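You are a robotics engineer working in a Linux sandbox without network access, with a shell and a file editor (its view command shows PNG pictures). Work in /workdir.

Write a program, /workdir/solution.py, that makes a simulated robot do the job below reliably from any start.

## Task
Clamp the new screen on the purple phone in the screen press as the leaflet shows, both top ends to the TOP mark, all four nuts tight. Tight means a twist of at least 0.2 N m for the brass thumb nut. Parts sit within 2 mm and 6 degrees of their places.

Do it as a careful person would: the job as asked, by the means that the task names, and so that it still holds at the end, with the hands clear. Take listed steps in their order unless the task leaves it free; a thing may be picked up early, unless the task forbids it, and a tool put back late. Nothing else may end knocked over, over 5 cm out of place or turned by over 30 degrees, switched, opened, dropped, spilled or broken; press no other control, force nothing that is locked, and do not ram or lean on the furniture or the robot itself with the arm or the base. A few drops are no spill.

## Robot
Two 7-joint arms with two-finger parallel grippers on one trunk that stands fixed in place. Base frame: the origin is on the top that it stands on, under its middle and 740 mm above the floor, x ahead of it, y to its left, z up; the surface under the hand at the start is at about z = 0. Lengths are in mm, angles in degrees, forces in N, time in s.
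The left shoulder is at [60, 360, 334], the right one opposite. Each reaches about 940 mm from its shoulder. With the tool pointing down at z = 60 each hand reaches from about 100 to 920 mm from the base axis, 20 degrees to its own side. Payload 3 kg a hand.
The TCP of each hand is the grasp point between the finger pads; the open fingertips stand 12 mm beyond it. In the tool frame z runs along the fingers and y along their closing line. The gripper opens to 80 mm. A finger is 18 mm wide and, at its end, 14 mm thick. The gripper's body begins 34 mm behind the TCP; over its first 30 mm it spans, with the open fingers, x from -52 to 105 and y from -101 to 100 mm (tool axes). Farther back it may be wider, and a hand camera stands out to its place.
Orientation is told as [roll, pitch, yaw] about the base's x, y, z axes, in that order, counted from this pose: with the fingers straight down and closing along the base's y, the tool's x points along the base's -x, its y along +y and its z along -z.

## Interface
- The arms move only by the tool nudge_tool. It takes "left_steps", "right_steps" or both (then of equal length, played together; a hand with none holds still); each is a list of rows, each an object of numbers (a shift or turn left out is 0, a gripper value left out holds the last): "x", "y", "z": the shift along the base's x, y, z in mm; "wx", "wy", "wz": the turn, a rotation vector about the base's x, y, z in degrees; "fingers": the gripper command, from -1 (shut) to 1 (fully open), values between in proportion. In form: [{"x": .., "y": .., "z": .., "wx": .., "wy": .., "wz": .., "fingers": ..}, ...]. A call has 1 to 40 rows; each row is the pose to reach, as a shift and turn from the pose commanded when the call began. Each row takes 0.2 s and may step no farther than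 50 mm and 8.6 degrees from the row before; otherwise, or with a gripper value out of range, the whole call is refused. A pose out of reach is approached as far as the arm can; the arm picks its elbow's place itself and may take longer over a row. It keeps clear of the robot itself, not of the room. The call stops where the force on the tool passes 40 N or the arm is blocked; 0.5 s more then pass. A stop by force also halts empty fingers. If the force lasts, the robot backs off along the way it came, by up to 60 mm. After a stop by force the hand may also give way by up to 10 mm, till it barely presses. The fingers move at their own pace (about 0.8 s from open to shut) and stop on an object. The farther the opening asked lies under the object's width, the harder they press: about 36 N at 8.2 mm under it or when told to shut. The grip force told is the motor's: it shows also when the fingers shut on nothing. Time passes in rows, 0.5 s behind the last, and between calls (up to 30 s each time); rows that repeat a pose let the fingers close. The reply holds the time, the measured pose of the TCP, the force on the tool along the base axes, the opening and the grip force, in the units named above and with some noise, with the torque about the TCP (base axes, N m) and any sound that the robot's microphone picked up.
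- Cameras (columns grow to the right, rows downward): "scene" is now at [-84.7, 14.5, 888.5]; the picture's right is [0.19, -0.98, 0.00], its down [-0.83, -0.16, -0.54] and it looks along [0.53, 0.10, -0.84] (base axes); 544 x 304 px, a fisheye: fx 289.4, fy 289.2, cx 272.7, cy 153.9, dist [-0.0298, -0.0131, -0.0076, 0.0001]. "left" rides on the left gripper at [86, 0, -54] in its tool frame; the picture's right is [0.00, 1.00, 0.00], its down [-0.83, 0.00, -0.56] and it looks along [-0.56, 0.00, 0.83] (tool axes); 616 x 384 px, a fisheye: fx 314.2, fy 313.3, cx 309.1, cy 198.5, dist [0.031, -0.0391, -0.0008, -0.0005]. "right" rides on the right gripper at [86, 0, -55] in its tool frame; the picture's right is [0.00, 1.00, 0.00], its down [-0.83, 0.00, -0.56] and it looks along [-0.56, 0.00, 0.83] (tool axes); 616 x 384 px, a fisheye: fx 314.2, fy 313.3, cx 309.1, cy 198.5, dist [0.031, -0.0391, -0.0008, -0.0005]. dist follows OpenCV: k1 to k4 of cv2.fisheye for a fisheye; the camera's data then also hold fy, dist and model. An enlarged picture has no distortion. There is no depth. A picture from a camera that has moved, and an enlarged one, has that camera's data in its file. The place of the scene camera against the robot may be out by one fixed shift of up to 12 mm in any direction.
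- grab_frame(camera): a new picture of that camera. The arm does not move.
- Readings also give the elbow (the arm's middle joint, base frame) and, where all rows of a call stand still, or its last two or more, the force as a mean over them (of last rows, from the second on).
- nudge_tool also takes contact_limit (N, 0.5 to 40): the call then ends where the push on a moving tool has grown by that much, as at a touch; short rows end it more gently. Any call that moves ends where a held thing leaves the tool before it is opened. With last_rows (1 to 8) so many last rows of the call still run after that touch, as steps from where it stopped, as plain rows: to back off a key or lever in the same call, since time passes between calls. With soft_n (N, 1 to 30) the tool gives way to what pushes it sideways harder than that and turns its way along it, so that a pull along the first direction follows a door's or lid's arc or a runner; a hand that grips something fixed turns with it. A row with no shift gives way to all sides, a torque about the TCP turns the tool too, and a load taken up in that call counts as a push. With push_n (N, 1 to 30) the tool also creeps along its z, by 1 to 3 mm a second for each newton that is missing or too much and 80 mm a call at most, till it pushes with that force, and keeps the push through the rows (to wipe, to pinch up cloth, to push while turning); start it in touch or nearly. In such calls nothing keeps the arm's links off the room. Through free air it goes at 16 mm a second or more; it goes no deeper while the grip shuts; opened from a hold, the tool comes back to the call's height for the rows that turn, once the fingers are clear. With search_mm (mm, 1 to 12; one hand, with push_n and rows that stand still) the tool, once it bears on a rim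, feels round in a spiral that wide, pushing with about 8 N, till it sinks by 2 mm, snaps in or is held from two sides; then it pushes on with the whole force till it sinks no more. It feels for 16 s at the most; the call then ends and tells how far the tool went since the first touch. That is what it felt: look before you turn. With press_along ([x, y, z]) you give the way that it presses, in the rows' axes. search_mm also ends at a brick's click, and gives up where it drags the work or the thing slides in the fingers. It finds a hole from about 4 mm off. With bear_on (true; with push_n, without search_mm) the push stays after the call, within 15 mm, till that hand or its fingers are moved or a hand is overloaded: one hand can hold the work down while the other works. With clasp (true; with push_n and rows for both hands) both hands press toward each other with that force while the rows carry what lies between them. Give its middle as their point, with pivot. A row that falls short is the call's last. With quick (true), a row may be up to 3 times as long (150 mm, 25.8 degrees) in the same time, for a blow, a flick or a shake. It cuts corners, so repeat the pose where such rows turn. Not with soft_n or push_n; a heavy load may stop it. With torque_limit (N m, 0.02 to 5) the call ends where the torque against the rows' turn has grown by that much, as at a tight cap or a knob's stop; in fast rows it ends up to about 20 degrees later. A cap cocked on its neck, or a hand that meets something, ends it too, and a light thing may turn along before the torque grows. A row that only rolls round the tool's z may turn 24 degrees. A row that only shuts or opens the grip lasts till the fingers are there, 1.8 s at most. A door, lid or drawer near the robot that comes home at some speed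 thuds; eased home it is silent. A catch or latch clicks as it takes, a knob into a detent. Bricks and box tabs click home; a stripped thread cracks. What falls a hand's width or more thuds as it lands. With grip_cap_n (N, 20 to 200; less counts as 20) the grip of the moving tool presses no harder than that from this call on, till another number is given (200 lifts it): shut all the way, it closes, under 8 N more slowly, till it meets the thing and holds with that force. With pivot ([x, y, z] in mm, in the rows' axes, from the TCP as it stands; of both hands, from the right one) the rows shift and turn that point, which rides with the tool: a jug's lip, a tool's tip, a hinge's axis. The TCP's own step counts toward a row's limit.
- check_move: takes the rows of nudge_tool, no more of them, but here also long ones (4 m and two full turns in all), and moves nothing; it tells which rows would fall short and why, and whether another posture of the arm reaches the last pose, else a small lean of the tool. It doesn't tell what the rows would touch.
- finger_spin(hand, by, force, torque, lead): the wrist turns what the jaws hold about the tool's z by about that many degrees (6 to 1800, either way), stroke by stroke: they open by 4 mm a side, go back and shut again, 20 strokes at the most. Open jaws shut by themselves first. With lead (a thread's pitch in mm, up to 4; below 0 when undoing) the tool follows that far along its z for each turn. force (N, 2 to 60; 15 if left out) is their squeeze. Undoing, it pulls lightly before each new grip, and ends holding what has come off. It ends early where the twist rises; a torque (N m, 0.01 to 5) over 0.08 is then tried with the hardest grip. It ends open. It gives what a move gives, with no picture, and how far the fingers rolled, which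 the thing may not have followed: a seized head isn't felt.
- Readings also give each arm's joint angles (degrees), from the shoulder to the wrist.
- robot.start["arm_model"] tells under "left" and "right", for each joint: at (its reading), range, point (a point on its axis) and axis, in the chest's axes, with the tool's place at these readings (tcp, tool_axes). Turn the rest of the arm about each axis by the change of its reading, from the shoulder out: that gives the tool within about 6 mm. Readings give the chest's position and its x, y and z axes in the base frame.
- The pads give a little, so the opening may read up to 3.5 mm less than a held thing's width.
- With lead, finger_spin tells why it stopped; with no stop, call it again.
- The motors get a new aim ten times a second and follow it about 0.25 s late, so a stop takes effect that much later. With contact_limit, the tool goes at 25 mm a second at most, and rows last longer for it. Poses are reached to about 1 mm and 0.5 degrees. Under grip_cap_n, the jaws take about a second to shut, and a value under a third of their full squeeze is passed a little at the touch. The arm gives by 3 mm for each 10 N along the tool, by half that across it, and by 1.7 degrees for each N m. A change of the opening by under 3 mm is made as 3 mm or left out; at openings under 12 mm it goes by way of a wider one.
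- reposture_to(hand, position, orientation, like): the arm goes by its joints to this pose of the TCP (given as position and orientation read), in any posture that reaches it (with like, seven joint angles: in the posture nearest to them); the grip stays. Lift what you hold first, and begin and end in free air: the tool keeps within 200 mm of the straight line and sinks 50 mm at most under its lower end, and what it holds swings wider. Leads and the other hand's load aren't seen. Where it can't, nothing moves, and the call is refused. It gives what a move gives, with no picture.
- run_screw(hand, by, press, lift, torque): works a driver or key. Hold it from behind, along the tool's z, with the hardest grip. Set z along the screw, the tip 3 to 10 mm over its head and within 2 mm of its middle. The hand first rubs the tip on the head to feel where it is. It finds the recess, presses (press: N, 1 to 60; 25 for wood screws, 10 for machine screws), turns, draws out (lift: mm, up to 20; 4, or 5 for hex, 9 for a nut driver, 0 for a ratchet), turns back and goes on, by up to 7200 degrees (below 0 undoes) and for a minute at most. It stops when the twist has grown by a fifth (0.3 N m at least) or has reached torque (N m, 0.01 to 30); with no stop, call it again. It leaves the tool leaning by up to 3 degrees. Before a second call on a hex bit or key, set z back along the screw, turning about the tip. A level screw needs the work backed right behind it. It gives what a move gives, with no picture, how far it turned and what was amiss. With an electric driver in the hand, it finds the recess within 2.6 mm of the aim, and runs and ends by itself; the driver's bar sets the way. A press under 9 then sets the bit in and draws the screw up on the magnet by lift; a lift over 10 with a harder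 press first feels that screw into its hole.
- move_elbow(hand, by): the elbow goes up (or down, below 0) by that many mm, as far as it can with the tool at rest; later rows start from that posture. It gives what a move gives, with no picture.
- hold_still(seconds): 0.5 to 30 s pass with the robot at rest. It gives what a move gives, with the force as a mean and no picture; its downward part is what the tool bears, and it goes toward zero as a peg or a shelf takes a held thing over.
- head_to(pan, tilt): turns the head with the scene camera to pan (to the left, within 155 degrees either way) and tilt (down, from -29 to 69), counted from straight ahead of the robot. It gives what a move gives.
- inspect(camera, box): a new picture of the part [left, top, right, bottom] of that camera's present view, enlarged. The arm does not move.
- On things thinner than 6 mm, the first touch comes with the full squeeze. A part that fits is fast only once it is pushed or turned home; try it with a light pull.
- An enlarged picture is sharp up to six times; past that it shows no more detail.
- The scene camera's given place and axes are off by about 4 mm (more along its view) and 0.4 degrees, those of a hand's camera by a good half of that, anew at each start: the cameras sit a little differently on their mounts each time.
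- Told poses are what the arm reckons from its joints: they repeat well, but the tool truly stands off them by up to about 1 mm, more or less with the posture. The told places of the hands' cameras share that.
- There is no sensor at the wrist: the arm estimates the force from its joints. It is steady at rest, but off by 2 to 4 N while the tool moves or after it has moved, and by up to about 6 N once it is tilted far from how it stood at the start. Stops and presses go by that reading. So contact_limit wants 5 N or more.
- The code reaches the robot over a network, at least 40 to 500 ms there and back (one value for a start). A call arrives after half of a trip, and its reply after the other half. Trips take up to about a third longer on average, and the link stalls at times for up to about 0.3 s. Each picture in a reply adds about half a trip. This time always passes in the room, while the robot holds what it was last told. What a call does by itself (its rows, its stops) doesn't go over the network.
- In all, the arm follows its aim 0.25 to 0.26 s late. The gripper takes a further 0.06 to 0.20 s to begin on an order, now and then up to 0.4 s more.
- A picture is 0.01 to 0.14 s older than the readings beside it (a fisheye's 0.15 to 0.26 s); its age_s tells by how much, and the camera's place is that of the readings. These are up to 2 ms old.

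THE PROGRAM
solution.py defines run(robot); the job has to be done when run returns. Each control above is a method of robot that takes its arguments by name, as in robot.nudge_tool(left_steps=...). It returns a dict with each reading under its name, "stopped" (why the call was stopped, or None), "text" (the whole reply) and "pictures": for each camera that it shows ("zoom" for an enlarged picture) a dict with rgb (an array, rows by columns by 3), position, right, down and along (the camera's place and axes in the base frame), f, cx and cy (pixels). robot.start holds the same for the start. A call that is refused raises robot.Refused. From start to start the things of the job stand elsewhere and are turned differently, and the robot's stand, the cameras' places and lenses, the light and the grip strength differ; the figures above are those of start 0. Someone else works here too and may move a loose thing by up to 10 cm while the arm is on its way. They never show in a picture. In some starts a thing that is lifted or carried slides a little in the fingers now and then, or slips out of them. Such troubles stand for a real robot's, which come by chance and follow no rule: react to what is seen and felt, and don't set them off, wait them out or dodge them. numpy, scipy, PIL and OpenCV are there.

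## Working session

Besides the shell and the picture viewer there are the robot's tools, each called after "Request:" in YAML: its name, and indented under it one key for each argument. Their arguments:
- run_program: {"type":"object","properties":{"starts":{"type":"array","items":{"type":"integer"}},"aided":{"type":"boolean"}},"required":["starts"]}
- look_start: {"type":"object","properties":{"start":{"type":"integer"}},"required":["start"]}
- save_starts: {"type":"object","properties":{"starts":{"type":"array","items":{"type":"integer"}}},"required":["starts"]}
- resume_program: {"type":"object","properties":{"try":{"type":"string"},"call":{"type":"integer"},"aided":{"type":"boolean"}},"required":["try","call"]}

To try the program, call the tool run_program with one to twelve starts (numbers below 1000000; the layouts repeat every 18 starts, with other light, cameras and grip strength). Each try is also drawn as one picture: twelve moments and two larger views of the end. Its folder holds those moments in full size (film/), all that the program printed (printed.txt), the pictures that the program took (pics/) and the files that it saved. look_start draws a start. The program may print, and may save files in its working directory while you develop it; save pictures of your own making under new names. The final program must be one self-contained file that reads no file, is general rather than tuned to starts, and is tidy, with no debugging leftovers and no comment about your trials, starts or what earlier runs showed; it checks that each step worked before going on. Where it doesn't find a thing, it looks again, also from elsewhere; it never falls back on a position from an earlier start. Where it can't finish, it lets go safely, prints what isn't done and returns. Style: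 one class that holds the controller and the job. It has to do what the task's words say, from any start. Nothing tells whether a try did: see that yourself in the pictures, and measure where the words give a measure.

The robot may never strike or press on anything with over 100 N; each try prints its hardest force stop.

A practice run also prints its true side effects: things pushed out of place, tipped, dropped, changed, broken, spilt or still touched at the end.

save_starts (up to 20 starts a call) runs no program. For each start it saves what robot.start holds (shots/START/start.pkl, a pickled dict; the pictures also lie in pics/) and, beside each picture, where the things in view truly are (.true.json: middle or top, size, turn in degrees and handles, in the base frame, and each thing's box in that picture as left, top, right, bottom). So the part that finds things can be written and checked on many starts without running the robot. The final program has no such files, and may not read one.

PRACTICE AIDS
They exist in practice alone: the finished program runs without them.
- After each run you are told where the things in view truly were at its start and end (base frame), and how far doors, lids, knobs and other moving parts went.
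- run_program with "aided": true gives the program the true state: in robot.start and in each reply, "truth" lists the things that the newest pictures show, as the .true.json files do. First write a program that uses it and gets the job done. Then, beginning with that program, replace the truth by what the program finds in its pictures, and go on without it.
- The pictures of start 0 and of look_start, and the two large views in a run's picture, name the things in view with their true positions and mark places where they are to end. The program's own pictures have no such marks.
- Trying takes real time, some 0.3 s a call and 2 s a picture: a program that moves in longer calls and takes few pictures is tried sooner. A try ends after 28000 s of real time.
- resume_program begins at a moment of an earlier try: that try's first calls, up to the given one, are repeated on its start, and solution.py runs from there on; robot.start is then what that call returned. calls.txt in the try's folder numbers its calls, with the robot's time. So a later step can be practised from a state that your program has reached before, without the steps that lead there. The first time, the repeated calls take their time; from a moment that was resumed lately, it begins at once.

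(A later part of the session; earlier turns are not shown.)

```bash
cd /workdir && ls && wc -l geo.py vis.py job.py
```

```text
_res.py
ba.pkl
ba.py
ba2.py
bak
base.py
build.py
cal.pkl
dev.py
devtail.py
dv.py
e1.py
e_a.py
e_b.py
exp.py
geo.py
job.py
main.py
mk.py
montage.py
pics
pv.py
rep.py
runs
shots
solution.py
st.py
start0
stats.py
summ.py
t1.py
t10.py
t11.py
t12.pkl
t12.py
t13.py
t14.py
t15.py
t15_0.pkl
t15_1.pkl
t15b.py
t15c.py
t2.py
t20.py
t21.py
t22.py
t23.py
t24.py
t25.py
t26.py
t27.py
t28.py
t29.py
t3.py
t30.py
t31.py
t32.py
t33.py
t4.out
t4.py
t5.py
t6.py
t7.py
t8.py
t9.py
tri.py
v
vis.py
  160 geo.py
  446 vis.py
  998 job.py
 1604 total
```

```bash
cd /workdir && cat geo.py
```

```text
"""Clamps a new screen on the phone in the screen press, in the order of the leaflet.

Lengths are in mm and angles in degrees. A pose is a 4x4 matrix. A solid is a prism with rounded
corners: (pose, half sizes, corner radius). A part's own frame lies at its middle, x along its length
(toward its top end) and z up. The press's frame lies on the middle of its bed, x toward the TOP mark.
"""
import contextlib
import functools
import heapq
import itertools
from types import SimpleNamespace

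import cv2
import numpy as np
from scipy.optimize import least_squares
from scipy.spatial.transform import Rotation

# ---------------------------------------------------------------------------------------- dimensions

# Length, width, height and corner radius.
SIZE = {'phone': (132, 64, 8, 9), 'screen': (132, 64, 2, 9), 'pad': (116, 50, 10, 4), 'bar': (128, 22, 10, 0),
        'sleeve': (14, 14, 22, 7), 'washer': (20, 20, 3, 10), 'nut': (26, 26, 15, 13), 'squeezed pad': (116, 48, 10, 4)}
BORE = {'sleeve': 3.5, 'washer': 3.3, 'nut': 3.3, 'bar': 3.5}
# The middle and the half sizes of the phone's battery, board and chip, and of the screen's label.
MARKINGS = {'phone': [((-11.7, 0), 35, 25), ((43, 0), 14, 25), ((43, -9), 8, 11)], 'screen': [((48, 0), 7, 15)]}
ROUND = ('sleeve', 'washer', 'nut')
NUT_HEAD, THREAD_RUN, PITCH, TORQUE = 10, 6.3, 1, 0.3
MAT_TOP, BED_TOP, PLATE_TOP, GUIDE_TOP, STUD_TOP = 3, 16.5, -1.5, 12, 43
STUDS = ((38, -52), (-38, 52), (-38, -52), (38, 52))
PEGS, PEG_TOP = [(x, 130) for x in (-90, -30, 30, 90)] + [(x, 115) for x in (150, 202, 254, 306)], 12
# The ribs on which the flat parts are laid out: their places along the part, and their half sizes.
RIBS, RIB_TOP = {'phone': ((-39.5, 39.5), 3.5, 24), 'screen': ((-39.5, 39.5), 3.5, 24), 'washer': ((0,), 4.5, 12.5)}, 10
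LEAFLET_WIDTH, LEAFLET_SLOPE = 420, 57

# ------------------------------------------------------------------------------------------ geometry

UP = np.array([0., 0., 1.])


def shift(x=0., y=0., z=0.):
    pose = np.eye(4)
    pose[:3, 3] = x, y, z
    return pose


def turn(x=0., y=0., z=0.):
    """The pose of a rotation vector."""
    pose = np.eye(4)
    pose[:3, :3] = cv2.Rodrigues(np.radians([float(x), float(y), float(z)]))[0]
    return pose


def inverse(pose):
    result = np.eye(4)
    result[:3, :3] = pose[:3, :3].T
    result[:3, 3] = -pose[:3, 3] @ pose[:3, :3]
    return result


def apply(pose, points):
    return np.asarray(points, float) @ pose[:3, :3].T + pose[:3, 3]


def place_of(pose):
    return pose[:3, 3].copy()


def moved(pose, by=(0, 0, 0), rotation=(0, 0, 0)):
    """The pose shifted, and turned about its own origin, along the axes of the outer frame."""
    result = turn(*rotation) @ pose
    result[:3, 3] = pose[:3, 3] + by
    return result


def rotation_between(start, end):
    return Rotation.from_matrix(end[:3, :3] @ start[:3, :3].T).as_rotvec(degrees=True)


def unit(vectors):
    vectors = np.asarray(vectors, float)
    return vectors / np.maximum(np.linalg.norm(vectors, axis=-1, keepdims=True), 1e-9)


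def angle(a, b):
    return float(np.degrees(np.arccos(np.clip(unit(a) @ unit(b), -1, 1))))


def heading(vector):
    return float(np.degrees(np.arctan2(vector[1], vector[0])))


def wrap(degrees):
    return (degrees + 180) % 360 - 180


def box(xs, ys, zs, radius=0, pose=np.eye(4)):
    """The solid that spans three ranges in the frame of pose."""
    ranges = np.array([xs, ys, zs], float)
    return pose @ shift(*ranges.mean(1)), np.abs(ranges[:, 1] - ranges[:, 0]) / 2, radius


def part_solid(kind, pose):
    return pose, np.array(SIZE[kind][:3]) / 2, SIZE[kind][3]


def distance(solid, points):
    """Signed distance of points from a solid."""
    pose, half, radius = solid
    over = np.abs((points - pose[:3, 3]) @ pose[:3, :3]) - half
    x, y, z = over[..., 0] + radius, over[..., 1] + radius, over[..., 2]
    side = np.hypot(np.maximum(x, 0), np.maximum(y, 0)) + np.minimum(np.maximum(x, y), 0) - radius
    return np.hypot(np.maximum(side, 0), np.maximum(z, 0)) + np.minimum(np.maximum(side, z), 0)


def hidden(points, eye, solids):
    """Which points a solid hides from the eye."""
    sight = points[:, None] + unit(eye - points)[:, None] * np.r_[2:30:1.5, 30:130:3][:, None]
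    result = np.zeros(len(points), bool)
    for solid in solids:
        result |= (distance(solid, sight) < 0).any(1)
    return result


def height_span(kind, pose):
    """The lowest and the highest z of a part."""
    half, along = np.array(SIZE[kind][:3]) / 2, np.abs(pose[2, :3])
    reach = half[0] * np.hypot(*along[:2]) + half[2] * along[2] if kind in ROUND else half @ along
    return pose[2, 3] - reach, pose[2, 3] + reach


def press_solids(pose):
    solids = [box((-95, 95), (-67.5, 67.5), (-BED_TOP, 0), 5, pose)]
    for x, y in STUDS:
        i, j = np.sign(x), np.sign(y)
        solids += [box((x - 3, x + 3), (y - 3, y + 3), (0, STUD_TOP), 3, pose),
                   box((66.3 * i, 71.3 * i), (20.5 * j, 37.3 * j), (0, GUIDE_TOP), 0, pose),
                   box((54.5 * i, 71.3 * i), (32.3 * j, 37.3 * j), (0, GUIDE_TOP), 0, pose)]
    return solids


def mat_solid(press):
    return box((-335, 335), (-100, 178), (-BED_TOP, MAT_TOP - BED_TOP), 5, press)


def peg_solids(press):
    return [box((x - 3, x + 3), (y - 3, y + 3), (-BED_TOP, PEG_TOP - BED_TOP), 3, press) for x, y in PEGS]


def leaflet_solid(pose):
    return box((-4, 8), (-LEAFLET_WIDTH / 2, LEAFLET_WIDTH / 2), (0, 315), 0, pose @ turn(y=90 - LEAFLET_SLOPE))


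def levelled(pose):
    return shift(*pose[:3, 3]) @ turn(z=heading(pose[:3, 0]))


# The foot and the bracket of the post that carries the head, and the feet of the arms; then what stands on them.
ROBOT_FEET = [box((-52, 52), (-52, 52), (0, 55), 52), box((-95, 78), (-33, 33), (75, 125)),
              *[box((-95, 150), (y - 110, y + 110), (0, 50), 50) for y in (-360, 360)]]
ROBOT_UPRIGHTS = [box((-95, 35), (-38, 38), (0, 700)), *[box((-20, 140), (y - 80, y + 80), (0, 420), 80) for y in (-360, 360)]]
```

```bash
cd /workdir && sed -n 1,230p vis.py
```

```text
from geo import *
# -------------------------------------------------------------------------------------------- vision


def make_camera(picture):
    """A picture with its lens and its pose (x right, y down, z along the view)."""
    pose = shift(*picture['position'])
    pose[:3, :3] = Rotation.from_matrix(np.array([picture[k] for k in ('right', 'down', 'along')]).T).as_matrix()
    return SimpleNamespace(pose=pose, focus=np.array([picture['f'], picture.get('fy', picture['f'])]),
                           centre=np.array([picture['cx'], picture['cy']]), fisheye=picture.get('dist'),
                           image=cv2.GaussianBlur(np.asarray(picture['rgb'], np.float32), (0, 0), 0.8))


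def posed(camera, pose):
    return SimpleNamespace(**{**vars(camera), 'pose': pose})


def project(camera, points):
    local = (np.asarray(points, float) - camera.pose[:3, 3]) @ camera.pose[:3, :3]
    if camera.fisheye is None:
        scale = 1 / np.maximum(local[..., 2], 1e-3)
    else:
        radius = np.hypot(local[..., 0], local[..., 1])
        theta = np.arctan2(radius, local[..., 2])
        scale = theta * np.polyval(np.r_[camera.fisheye[::-1], 1], np.minimum(theta, 1.3) ** 2) / np.maximum(radius, 1e-9)
    return local[..., :2] * scale[..., None] * camera.focus + camera.centre


def in_picture(camera, pixels, margin=2):
    return ((pixels >= margin) & (pixels <= np.array(camera.image.shape[1::-1]) - 1 - margin)).all(-1)


def in_view(camera, place, occluders):
    return in_picture(camera, project(camera, place), 40) and not hidden(place[None], place_of(camera.pose), occluders)[0]


def sample(camera, pixels):
    pixels = pixels.astype(np.float32)
    return cv2.remap(camera.image, pixels[..., 0], pixels[..., 1], cv2.INTER_LINEAR, borderMode=cv2.BORDER_REPLICATE)


def drop_to(eye, points, z):
    """Where the lines of sight through the points meet the height z."""
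    return eye + (points - eye) * ((z - eye[2]) / (points[..., 2:] - eye[2]))


def top_view(camera, centre, half, step):
    """The picture laid onto the level plane through centre: rows along x, columns along y."""
    i, j = np.ceil(np.asarray(half) / step * np.ones(2)).astype(int)
    xs, ys = np.meshgrid(np.arange(-i, i + 1) * step, np.arange(-j, j + 1) * step, indexing='ij')
    points = np.stack([xs, ys, np.zeros_like(xs)], -1) + centre
    pixels = project(camera, points)
    blur = 0.35 * step * camera.focus[0] / np.linalg.norm(camera.pose[:3, 3] - centre)
    if blur > 0.8:
        camera = SimpleNamespace(image=cv2.GaussianBlur(camera.image, (0, 0), blur))
    return sample(camera, pixels), points, in_picture(camera, pixels)


def colour_mask(colour, image):
    red, green, blue = np.moveaxis(image + 3, -1, 0)
    if colour == 'red':
        return (red > 1.6 * green) & (red > 1.55 * blue) & (blue > 0.6 * green)
    if colour == 'yellow':
        return ((blue < 0.46 * green) | (green > 225) & (blue < 0.8 * green)) & (red < 1.75 * green) & (red > 0.9 * green)
    if colour == 'purple':
        return (blue > 1.35 * green) & (red > 1.08 * green)
    if colour == 'green':
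        return (green > 1.4 * red) & (green > 1.12 * blue)
    return np.max([red, green, blue], 0) < 1.42 * np.min([red, green, blue], 0)


COLOUR = {'phone': 'purple', 'screen': 'grey', 'pad': 'yellow', 'bar': 'red', 'sleeve': 'grey', 'washer': 'grey',
          'nut': 'yellow', 'squeezed pad': 'yellow'}
SEEN, SURE = 0.5, 0.66  # the least score of a fit that counts, and of one that is acted on
NEAR, FAR = (10, 10, 3, 6, 6, 5), (10, 10, 2, 1, 1, 5)  # how freely a resting part is fitted, from a hand and from the head
YAWS = np.arange(-5, 6, 2.5)


# An edge model has a row for each sample: its point, its tangent, and the normals of the wall and the cap that meet there.
def line(start, end, count, wall=(0, 0, 0), cap=UP):
    start, end = np.array(start, float), np.array(end, float)
    points = start + (np.arange(count)[:, None] + 0.5) / count * (end - start)
    return np.stack(np.broadcast_arrays(points, unit(end - start), np.array(wall, float), np.array(cap, float)), 1)


def circle(radius, z, count, cap=1, wall=1, x=0., y=0.):
    around = (np.arange(count) + 0.5) * 2 * np.pi / count
    out = np.stack([np.cos(around), np.sin(around), np.zeros(count)], 1)
    return np.stack(np.broadcast_arrays(out * radius + (x, y, z), np.cross(UP, out), out * wall, UP * cap), 1)


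def rectangle(half_x, half_y, z, corner, counts, cap=1, middle=(0, 0)):
    x, y = half_x - corner, half_y - corner
    edges = np.concatenate([edge for s in (-1, 1) for edge in (
        line((-x, s * half_y, z), (x, s * half_y, z), counts[0], (0, s, 0), UP * cap),
        line((s * half_x, -y, z), (s * half_x, y, z), counts[1], (s, 0, 0), UP * cap))])
    edges[:, 0, :2] += middle
    return edges


def edge_model(kind):
    """The sharp edges of a thing, and its cylinders (x, y, radius, lower z, upper z)."""
    if kind == 'leaflet':
        half, rise = LEAFLET_WIDTH / 2, 110 * np.array([np.cos(np.radians(LEAFLET_SLOPE)), 0, np.sin(np.radians(LEAFLET_SLOPE))])
        return np.concatenate([line((0, -half, 0), (0, half, 0), 30)]
                              + [line((0, y, 0), rise + (0, y, 0), 18) for y in (-half, half)]), []
    if kind == 'press':
        edges = [rectangle(59, 26, 0, 2, (20, 10)), rectangle(94.5, 67.4, PLATE_TOP, 8, (16, 12))]
        for x, y in STUDS:
            i, j = np.sign(x), np.sign(y)
            edges += [circle(2, STUD_TOP, 8, x=x, y=y),
                      line((71.3 * i, 36.5 * j, GUIDE_TOP), (71.3 * i, 21.5 * j, GUIDE_TOP), 5, cap=(-i, 0, 0)),
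                      line((70.5 * i, 37.2 * j, GUIDE_TOP), (55.5 * i, 37.2 * j, GUIDE_TOP), 5, cap=(0, -j, 0)),
                      line((71.3 * i, 36.5 * j, PLATE_TOP), (71.3 * i, 21.5 * j, PLATE_TOP), 5, cap=(i, 0, 0)),
                      line((70.5 * i, 37.2 * j, PLATE_TOP), (55.5 * i, 37.2 * j, PLATE_TOP), 5, cap=(0, j, 0))]
        return np.concatenate(edges), [(x, y, 2.97, 12, 41) for x, y in STUDS]
    length, width, height, corner = SIZE[kind]
    top = height / 2
    if kind in ROUND:
        radius = corner * {'nut': 0.98, 'sleeve': 1.005, 'washer': 0.995}[kind]
        bottom = top - NUT_HEAD if kind == 'nut' else -top
        edges = [circle(radius, top, 36), circle(radius, bottom, 36, -1),
                 circle(BORE[kind], top, 20, 1, 0), circle(BORE[kind], -top, 20, -1, 0)]
        return np.concatenate(edges), [] if kind == 'washer' else [(0, 0, radius, bottom, top)]
    rim = top - (kind == 'phone')  # the phone's edges are bevelled
    edges = [rectangle(length / 2, width / 2, rim * cap, corner + 1, (20, 8), cap) for cap in (1, -1)]
    edges += [rectangle(x, y, top, 1.5, (int(x / 3), int(y / 1.5)), middle=middle) for middle, x, y in MARKINGS.get(kind, ())]
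    if kind == 'bar':
        edges += [circle(BORE[kind], top * cap, 12, cap, 0, x) for cap in (1, -1) for x in (-52, 52)]
    return np.concatenate(edges), []


EDGES = {kind: edge_model(kind) for kind in (*SIZE, 'press', 'leaflet')}


def visible_edges(kind, pose, eye, occluders=()):
    """Points and tangents, in the thing's frame, of the edges that the eye sees."""
    edges, cylinders = EDGES[kind]
    local_eye = apply(inverse(pose), eye)
    facing = np.einsum('nkj,nj->nk', edges[:, 2:], unit(local_eye - edges[:, 0]))
    seen = [edges[facing.max(1) > np.where(edges[:, 2].any(1), 0, 0.12)]]
    for x, y, radius, low, high in cylinders:
        toward = (local_eye - (x, y, 0)) * (1, 1, 0)
        if np.linalg.norm(toward) > 0.2 * np.linalg.norm(local_eye):
            lean = radius / np.linalg.norm(toward)
            for side in (-1, 1):
                foot = (x, y, 0) + radius * (lean * unit(toward) + side * np.sqrt(1 - lean ** 2) * np.cross(UP, unit(toward)))
                seen.append(line(foot + UP * low, foot + UP * high, 16 if kind == 'sleeve' else 8))
    seen = np.concatenate(seen)
    seen = seen[~hidden(apply(pose, seen[:, 0]), eye, occluders)]
    return seen[:, 0], seen[:, 1]


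def match_edges(camera, pose, points, tangents, reach):
    """For each edge sample the picture's edge across it: pixel, normal and strength (0 where there is none)."""
    pixels = project(camera, apply(pose, points))
    along = unit(project(camera, apply(pose, points + 0.1 * tangents)) - pixels)
    normals = along[:, ::-1] * (-1, 1)
    offsets = np.arange(-np.ceil(reach) - 1, np.ceil(reach) + 1.1, 0.5)
    across = pixels[:, None] + offsets[:, None] * normals[:, None]
    profile = np.mean([sample(camera, across + k * along[:, None]) for k in (-2, -1, 0, 1, 2)], 0)
    contrast = np.linalg.norm(profile[:, 4:] - profile[:, :-4], axis=2) / np.sqrt(profile[:, 2:-2].mean(2) + 10)
    before, here, after = contrast[:, :-2], contrast[:, 1:-1], contrast[:, 2:]
    nearness = np.exp(-(offsets[3:-3] / reach) ** 2 * 1.5)
    merit = np.where((here >= before) & (here > after) & (here > 0.35), here / (here + 1.2) * nearness, 0)
    rows, best = np.arange(len(points)), merit.argmax(1)
    before, here, after = before[rows, best], here[rows, best], after[rows, best]
    offset = offsets[best + 3] + 0.25 * (before - after) / np.minimum(before - 2 * here + after, -1e-6)
    strength = np.where((merit[rows, best] > 0) & in_picture(camera, pixels, 4), np.minimum(here / 1.0, 1), 0)
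    return pixels + normals * np.clip(offset, -reach, reach)[:, None], normals, strength


def fit(cameras, kind, pose, reach, spread, occluders=()):
    """Draws a pose onto the edges in the pictures; returns it and the share of its edges that are there.

    reach is how far off the edges may be, spread how far the pose may be: along and about x, y and z.
    """
    start, stiffness = pose, 1 / np.asarray(spread, float) ** 2
    scales = [camera.focus[0] / np.linalg.norm(place_of(camera.pose) - place_of(pose)) for camera in cameras]
    score = 0
    for share in (1, 0.7, 0.5, 0.3, 0.15, 0):
        if share in (1, 0.5, 0.15):
            models = [visible_edges(kind, pose, place_of(camera.pose), occluders) for camera in cameras]
        found = [(camera, points, max(2.5, share * reach * scale), *match_edges(camera, pose, points, tangents, max(2.5, share * reach * scale)))
                 for camera, scale, (points, tangents) in zip(cameras, scales, models) if len(points)]
        if not found:
            return start, 0

        def errors(trial):
            return np.concatenate([((project(c, apply(trial, p)) - q) * n).sum(1) for c, p, _, q, n, _ in found])

        strength = np.concatenate([f[5] for f in found])
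        tolerance = np.concatenate([np.full(len(f[1]), f[2] / 3) for f in found])
        for _ in range(3):
            error = errors(pose)
            slope = np.stack([errors(moved(pose, d[:3], d[3:])) - error for d in np.eye(6) * 0.01], 1) / 0.01
            weight = strength / (1 + (error / tolerance) ** 2) / (2 * tolerance) ** 2
            drift = np.r_[place_of(pose) - place_of(start), rotation_between(start, pose)]
            step = -np.linalg.solve(slope.T @ (slope * weight[:, None]) + np.diag(stiffness),
                                    slope.T @ (weight * error) + stiffness * drift)
            pose = moved(pose, step[:3], step[3:])
        framed = np.concatenate([in_picture(f[0], f[3], 4) for f in found])
        slack = np.concatenate([np.full(len(f[1]), max(1.0, 0.3 * scale)) for f, scale in zip(found, scales)])
        score = (strength * np.exp(-0.5 * (errors(pose) / slack) ** 2)).sum() / max(framed.sum(), 0.6 * len(framed), 25)
    return pose, float(score)


def slide_templates(camera, kind, poses, radius, step, occluders=()):
    """Slides each pose level through the picture, by up to radius; returns (merit, best place), the best first."""
    eye = place_of(camera.pose)
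    centre = np.mean([place_of(pose) for pose in poses], 0)
    templates = []
    for pose in poses:
        points, tangents = visible_edges(kind, pose, eye, occluders)
        flat = drop_to(eye, apply(pose, points), centre[2])
        along = drop_to(eye, apply(pose, points + 0.1 * tangents), centre[2]) - flat
        bins = np.round(np.arctan2(along[:, 0], -along[:, 1]) / np.pi * 8).astype(int) % 8
        templates.append((np.round((flat - centre)[:, :2] / step).astype(int), bins))
    slide = int(np.ceil(radius / step))
    half = min(max(np.abs(cells).max(initial=0) for cells, _ in templates), 300) + slide + 1
    image, _, valid = top_view(camera, centre, half * step, step)
    middle = image.shape[0] // 2
    image = np.sqrt(image + 10)
    by_x, by_y = cv2.Sobel(image, -1, 0, 1), cv2.Sobel(image, -1, 1, 0)
    total = np.sqrt((by_x ** 2 + by_y ** 2).sum(2)) + 1e-6
    response = []
    for direction in np.arange(8) * np.pi / 8:
        part = np.linalg.norm(by_x * np.cos(direction) + by_y * np.sin(direction), axis=2)
        edge = (part / total) ** 8 * total ** 2 / (total ** 2 + 2.5 ** 2) * valid
        response.append(cv2.GaussianBlur(cv2.dilate(edge.astype(np.float32), np.ones((3, 3))), (0, 0), 0.7))
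```

```bash
cd /workdir && sed -n 231,446p vis.py
```

```text
    results = []
    for pose, (cells, bins) in zip(poses, templates):
        merit = np.zeros((2 * slide + 1,) * 2, np.float32)
        for (i, j), k in zip(cells + middle, bins):
            if slide <= min(i, j) and max(i, j) + slide < image.shape[0]:
                merit += response[k][i - slide:i + slide + 1, j - slide:j + slide + 1]
        best = np.array(np.unravel_index(merit.argmax(), merit.shape)) - slide
        results.append((merit.max() / max(len(cells), 25), shift(*best * step * (eye[2] - pose[2, 3]) / (eye[2] - centre[2])) @ pose))
    return sorted(results, key=lambda result: -result[0])


def colour_share(camera, kind, pose, occluders=()):
    """How much of a part's upper side has the part's colour."""
    half, eye = np.array(SIZE[kind][:3]) / 2, place_of(camera.pose)
    around = np.linspace(0, 2 * np.pi, 24, endpoint=False)
    ring = np.stack([np.cos(around), np.sin(around), np.zeros(24)], 1)
    if kind in ROUND:
        points = 0.75 * half * ring + UP * half * np.sign(apply(inverse(pose), eye)[2]) * (0.3 if kind == 'nut' else 0.6)
    elif kind in MARKINGS:  # these two differ most at their ends
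        ends = (53, 56) if kind == 'phone' else (58, 61)
        points = np.array(list(itertools.product(np.outer((-1, 1), ends).flat, np.linspace(-20, 20, 6), [half[2] - 1])))
    else:
        points = half * (ring * (0.7, 0.5, 0) + UP * 0.5 * np.sign(pose[2, 2]))
    points = apply(pose, points)
    pixels = project(camera, points)
    seen = in_picture(camera, pixels) & ~hidden(points, eye, occluders)
    share = colour_mask(COLOUR[kind], sample(camera, pixels[None])[0])[seen].sum() / max(seen.sum(), 1)
    return min(1, 2 * share) if kind == 'phone' else share


def stands_out(camera, kind, pose):
    """The share of a part's outline at which it is lighter than what lies round it."""
    pixels = project(camera, apply(pose, EDGES[kind][0][:, 0]))
    hull = cv2.convexHull(pixels.astype(np.float32))[:, 0]
    along = np.r_[0, np.cumsum(np.linalg.norm(np.roll(hull, -1, 0) - hull, axis=1))]
    outline = np.stack([np.interp(np.linspace(0, along[-1], 32), along, np.r_[c, c[0]]) for c in hull.T], 1)
    middle = outline.mean(0)
    within, without = sample(camera, middle + (outline - middle) * np.array([0.7, 1.35])[:, None, None])
    return np.mean((within[:, 2] > 1.1 * without[:, 2]) | (within[:, 0] > 1.15 * without[:, 0]))


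def locate(camera, kind, poses, radius, spread, occluders=(), tries=4):
    """The best fit of a thing near one of the given poses, and its score from 0 to 1."""
    pixel = np.linalg.norm(place_of(camera.pose) - place_of(poses[0])) / camera.focus[0]
    step = max(0.6 if kind in ROUND else 1.0, 0.8 * pixel) * (2 if kind == 'leaflet' else 1)
    best = poses[0], 0
    for _, pose in slide_templates(camera, kind, poses, radius, step, occluders)[:tries]:
        pose, score = fit([camera], kind, pose, 2.5 * step, spread, occluders)
        if kind in COLOUR:
            score *= min(1, 0.3 + colour_share(camera, kind, pose, occluders))
        if kind == 'sleeve' and abs(pose[2, 2]) < 0.7:  # on its side it has few marks to be known by
            score *= min(1, 1.3 * stands_out(camera, kind, pose)) * min(1, score / 0.85) ** 2
        if score > best[1]:
            best = pose, score
        if score > 0.92:
            break
    return best


def resting_poses(kind, eye, place, floors, yaws=()):
    """The ways in which a part may rest on the floors, on the line of sight through place."""
    if kind in ROUND:
        leans = {'sleeve': [(90, 10, 180)], 'washer': [(15, 60, 360)],
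                 'nut': [(20, 45, 360), (40, 30, 360), (90, 20, 360), (180, 360, 360)]}[kind]
        turns = [np.eye(4)] + [turn(z=yaw) @ turn(y=lean) for lean, step, end in leans for yaw in range(0, end, step)]
    else:
        other_way = {'bar': [turn(x=90)], 'pad': []}.get(kind, [turn(z=180)])
        turns = [turn(z=yaw) @ way for way in (np.eye(4), *other_way) for yaw in yaws]
    return [shift(*drop_to(eye, place, floor - height_span(kind, pose)[0])) @ pose for floor in floors for pose in turns]


def leaning_poses(kind, eye, place, floor, yaws):
    """The ways in which a long part may lean on something, on the line of sight through place."""
    leans = [(0, y) for y in (-26, -16, -8, 8, 16, 26)] + [(x, 0) for x in (-35, -18, 18, 35)]
    turns = [turn(z=yaw + way) @ turn(x, y) for yaw in yaws for x, y in leans for way in ((0, 180) if kind in MARKINGS else (0,))]
    return [shift(*drop_to(eye, place, floor + 4 - height_span(kind, pose)[0])) @ pose for pose in turns]


def find_part(camera, kind, place, radius, yaws, floors, occluders):
    """The best fit of a resting part near a place, and its score."""
    eye = place_of(camera.pose)
    near = eye[2] < 500
    best = locate(camera, kind, resting_poses(kind, eye, place, floors, yaws), radius, NEAR if near else FAR, occluders)
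    if near and kind not in ROUND and best[1] < 0.82:
        wider = np.arange(min(yaws) - 5, max(yaws) + 6, 5)
        pose, _ = locate(camera, kind, leaning_poses(kind, eye, place, floors[0], wider), radius + 5, NEAR, occluders, 8)
        best = max(best, locate(camera, kind, [pose], 3, NEAR, occluders), key=lambda result: result[1])
    pose, score = best
    shown = len(visible_edges(kind, pose, eye, occluders)[0]) / len(visible_edges(kind, pose, eye)[0])
    return pose, score * min(1, 0.25 + shown)


def patch_mask(kind, image, valid):
    """The cells of a top view that have the look of a kind of thing."""
    light, mask = image.mean(2), colour_mask(COLOUR.get(kind, 'grey'), image)
    usual = np.median(light[valid])
    if kind == 'sleeve':
        mask &= light > 1.25 * np.maximum(cv2.medianBlur(light.astype(np.uint8), 51), 0.8 * usual)
    elif kind in ('washer', 'screen', 'press'):
        mask = (light < 0.62 * usual) & (image.max(2) - image.min(2) < 0.25 * usual)
        mask = cv2.morphologyEx(mask.astype(np.uint8), cv2.MORPH_OPEN, np.ones((4, 4) if kind == 'washer' else (11, 11)))
    return cv2.morphologyEx((mask & valid).astype(np.uint8), cv2.MORPH_CLOSE, np.ones((3, 3)))


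def blank_out(mask, corner, eye, solid):
    """Clears the cells of a top view (1 mm each, the first at corner) that a solid covers."""
    pose, half, _ = solid
    outline = apply(pose, (half + 2) * list(itertools.product((-1, 1), repeat=3)))
    if outline[:, 2].max() < eye[2] - 10:
        cells = np.round(drop_to(eye, outline, corner[2]) - corner)[:, 1::-1].astype(np.int32)
        cv2.fillConvexPoly(mask, cv2.convexHull(cells), 0)


def detect(camera, kind, centre, half, floors=None, occluders=()):
    """Every thing of a kind in a patch of the table, as (pose, score); floors tells what it may rest on at a place."""
    eye, found = place_of(camera.pose), []
    area = 6200 if kind == 'press' else SIZE[kind][0] * SIZE[kind][1]
    image, points, valid = top_view(camera, np.array([centre[0], centre[1], 14]), half, 1)
    if not valid.any():
        return found
    mask = patch_mask(kind, image, valid)
    for solid in occluders:
        blank_out(mask, points[0, 0], eye, solid)
    for _ in range(15):
        _, labels, stats, _ = cv2.connectedComponentsWithStats(mask)
        sizes = stats[1:, cv2.CC_STAT_AREA] * (stats[1:, cv2.CC_STAT_AREA] < 4 * area)
        if sizes.max(initial=0) < 0.15 * area:
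            break
        patch = labels == sizes.argmax() + 1
        middle, sides, yaw = cv2.minAreaRect(points[patch][:, :2].astype(np.float32))
        place = np.array([*middle, 14])
        yaws = yaw + 90 * (sides[1] > sides[0]) + YAWS
        if kind == 'press':
            pose, score = locate(camera, kind, [shift(*place) @ turn(z=yaw) for yaw in yaws], 10, (20, 20, 20, .5, .5, 5))
        else:
            radius = 10 + abs(max(sides) - SIZE[kind][0]) / 2
            pose, score = find_part(camera, kind, place, radius, yaws, floors(place), occluders)
        if score > SEEN and in_picture(camera, project(camera, place_of(pose)), 15):
            found.append((pose, score))
            for solid in press_solids(pose) if kind == 'press' else [part_solid(kind, pose)]:
                blank_out(mask, points[0, 0], eye, solid)
        if mask[patch].mean() > 0.9:
            mask[patch] = 0
    return found


def on_floor(camera, kind, pose, floors, slack):
    """A pose laid flat on the nearest floor, if it lies that close to it."""
    tilt = angle(pose[:3, 2], UP)
    lying = kind == 'sleeve' and tilt > 45
    flat = shift(*pose[:3, 3]) @ turn(z=heading(pose[:3, 2])) @ turn(y=90) if lying else levelled(pose)
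    rise = min(np.array(floors) - height_span(kind, flat)[0], key=abs)
    if abs(rise) > slack or abs(tilt - 90 * lying) > slack + 0.5:
        return pose
    return moved(flat, drop_to(place_of(camera.pose), place_of(pose), pose[2, 3] + rise) - place_of(pose))


def at_rest(camera, kind, pose, floors, sharp):
    """A fitted pose put in order: upper side up where both are alike, and flat on its floor where it may well be."""
    if pose[2, 2] < 0 and (kind != 'nut' or not sharp):
        pose = pose @ turn(x=180)
    if kind in ROUND:
        tilt = angle(pose[:3, 2], UP)
        pose = shift(*pose[:3, 3]) @ turn(z=heading(pose[:3, 2])) @ turn(y=tilt * (tilt > 4))
    return top_end_first(camera, kind, on_floor(camera, kind, pose, floors, 2.5 if sharp else 25))


def patch_colours(camera, pose, xs, ys, z):
    """The colours of a level rectangle in the frame of pose, as far as it is in the picture."""
    pixels = project(camera, apply(pose, list(itertools.product(np.arange(*xs, 0.5), np.arange(*ys, 0.5), [z]))))
    return sample(camera, pixels[None])[0][in_picture(camera, pixels)]


def top_end_first(camera, kind, pose):
    """The pose with its x toward the phone's green board or the screen's green label."""
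    def green_share(way):
        colours = patch_colours(camera, way, (25, 58), (-22, 22), 1)
        return colour_mask('green', colours).sum() / max(len(colours), 1)

    return max((pose, pose @ turn(z=180)), key=green_share) if kind in MARKINGS else pose


def lettering(camera, press):
    """How much dark print the press's plate has where the TOP mark belongs."""
    light = patch_colours(camera, press, (74, 92), (-6, 6), PLATE_TOP).mean(1)
    return 1 - np.percentile(light, 5) / np.median(light) if len(light) else 0


def hand_eye(cameras, presses, occluders):
    """The error of a hand camera's mount, and the press's pose, from its fits in pictures from several sides."""
    start = levelled(presses[0])
    start[:3, 3] = *np.mean([press[:2, 3] for press in presses], 0), BED_TOP
    # The unknowns: the mount's error, the press's shift and turn, and the arm's own small error at each picture.
    spread = np.r_[3, 3, 3, .25, .25, .25, 20, 20, 5, np.tile([.15, .15, .15, .03, .03, .03], len(cameras))]

    def unpack(x):
        error = shift(*x[:3]) @ turn(*x[3:6])
        views = [posed(camera, moved(camera.pose @ error, e[:3], e[3:])) for camera, e in zip(cameras, x[9:].reshape(-1, 6))]
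        return error, moved(start, (*x[6:8], 0), UP * x[8]), views

    def residuals(x):
        _, press, views = unpack(x)
        misses = np.concatenate([((project(view, apply(press, points)) - pixels) * normals).sum(1) * strength
                                 for view, (points, pixels, normals, strength) in zip(views, matches)]) / tolerance
        return np.r_[np.sign(misses) * np.sqrt(np.log1p(misses ** 2)), x / spread]

    x, views = np.zeros(len(spread)), cameras
    for tolerance in (10, 2, 0.7, 0.5):
        matches = []
        for view, press in zip(views, presses):
            points, tangents = visible_edges('press', press, place_of(view.pose), occluders)
            matches.append((points, *match_edges(view, press, points, tangents, max(2.5, min(2 * tolerance, 4)))))
        x = least_squares(residuals, x, max_nfev=25).x
        error, press, views = unpack(x)
        presses = [press] * len(views)
    return error, press
```

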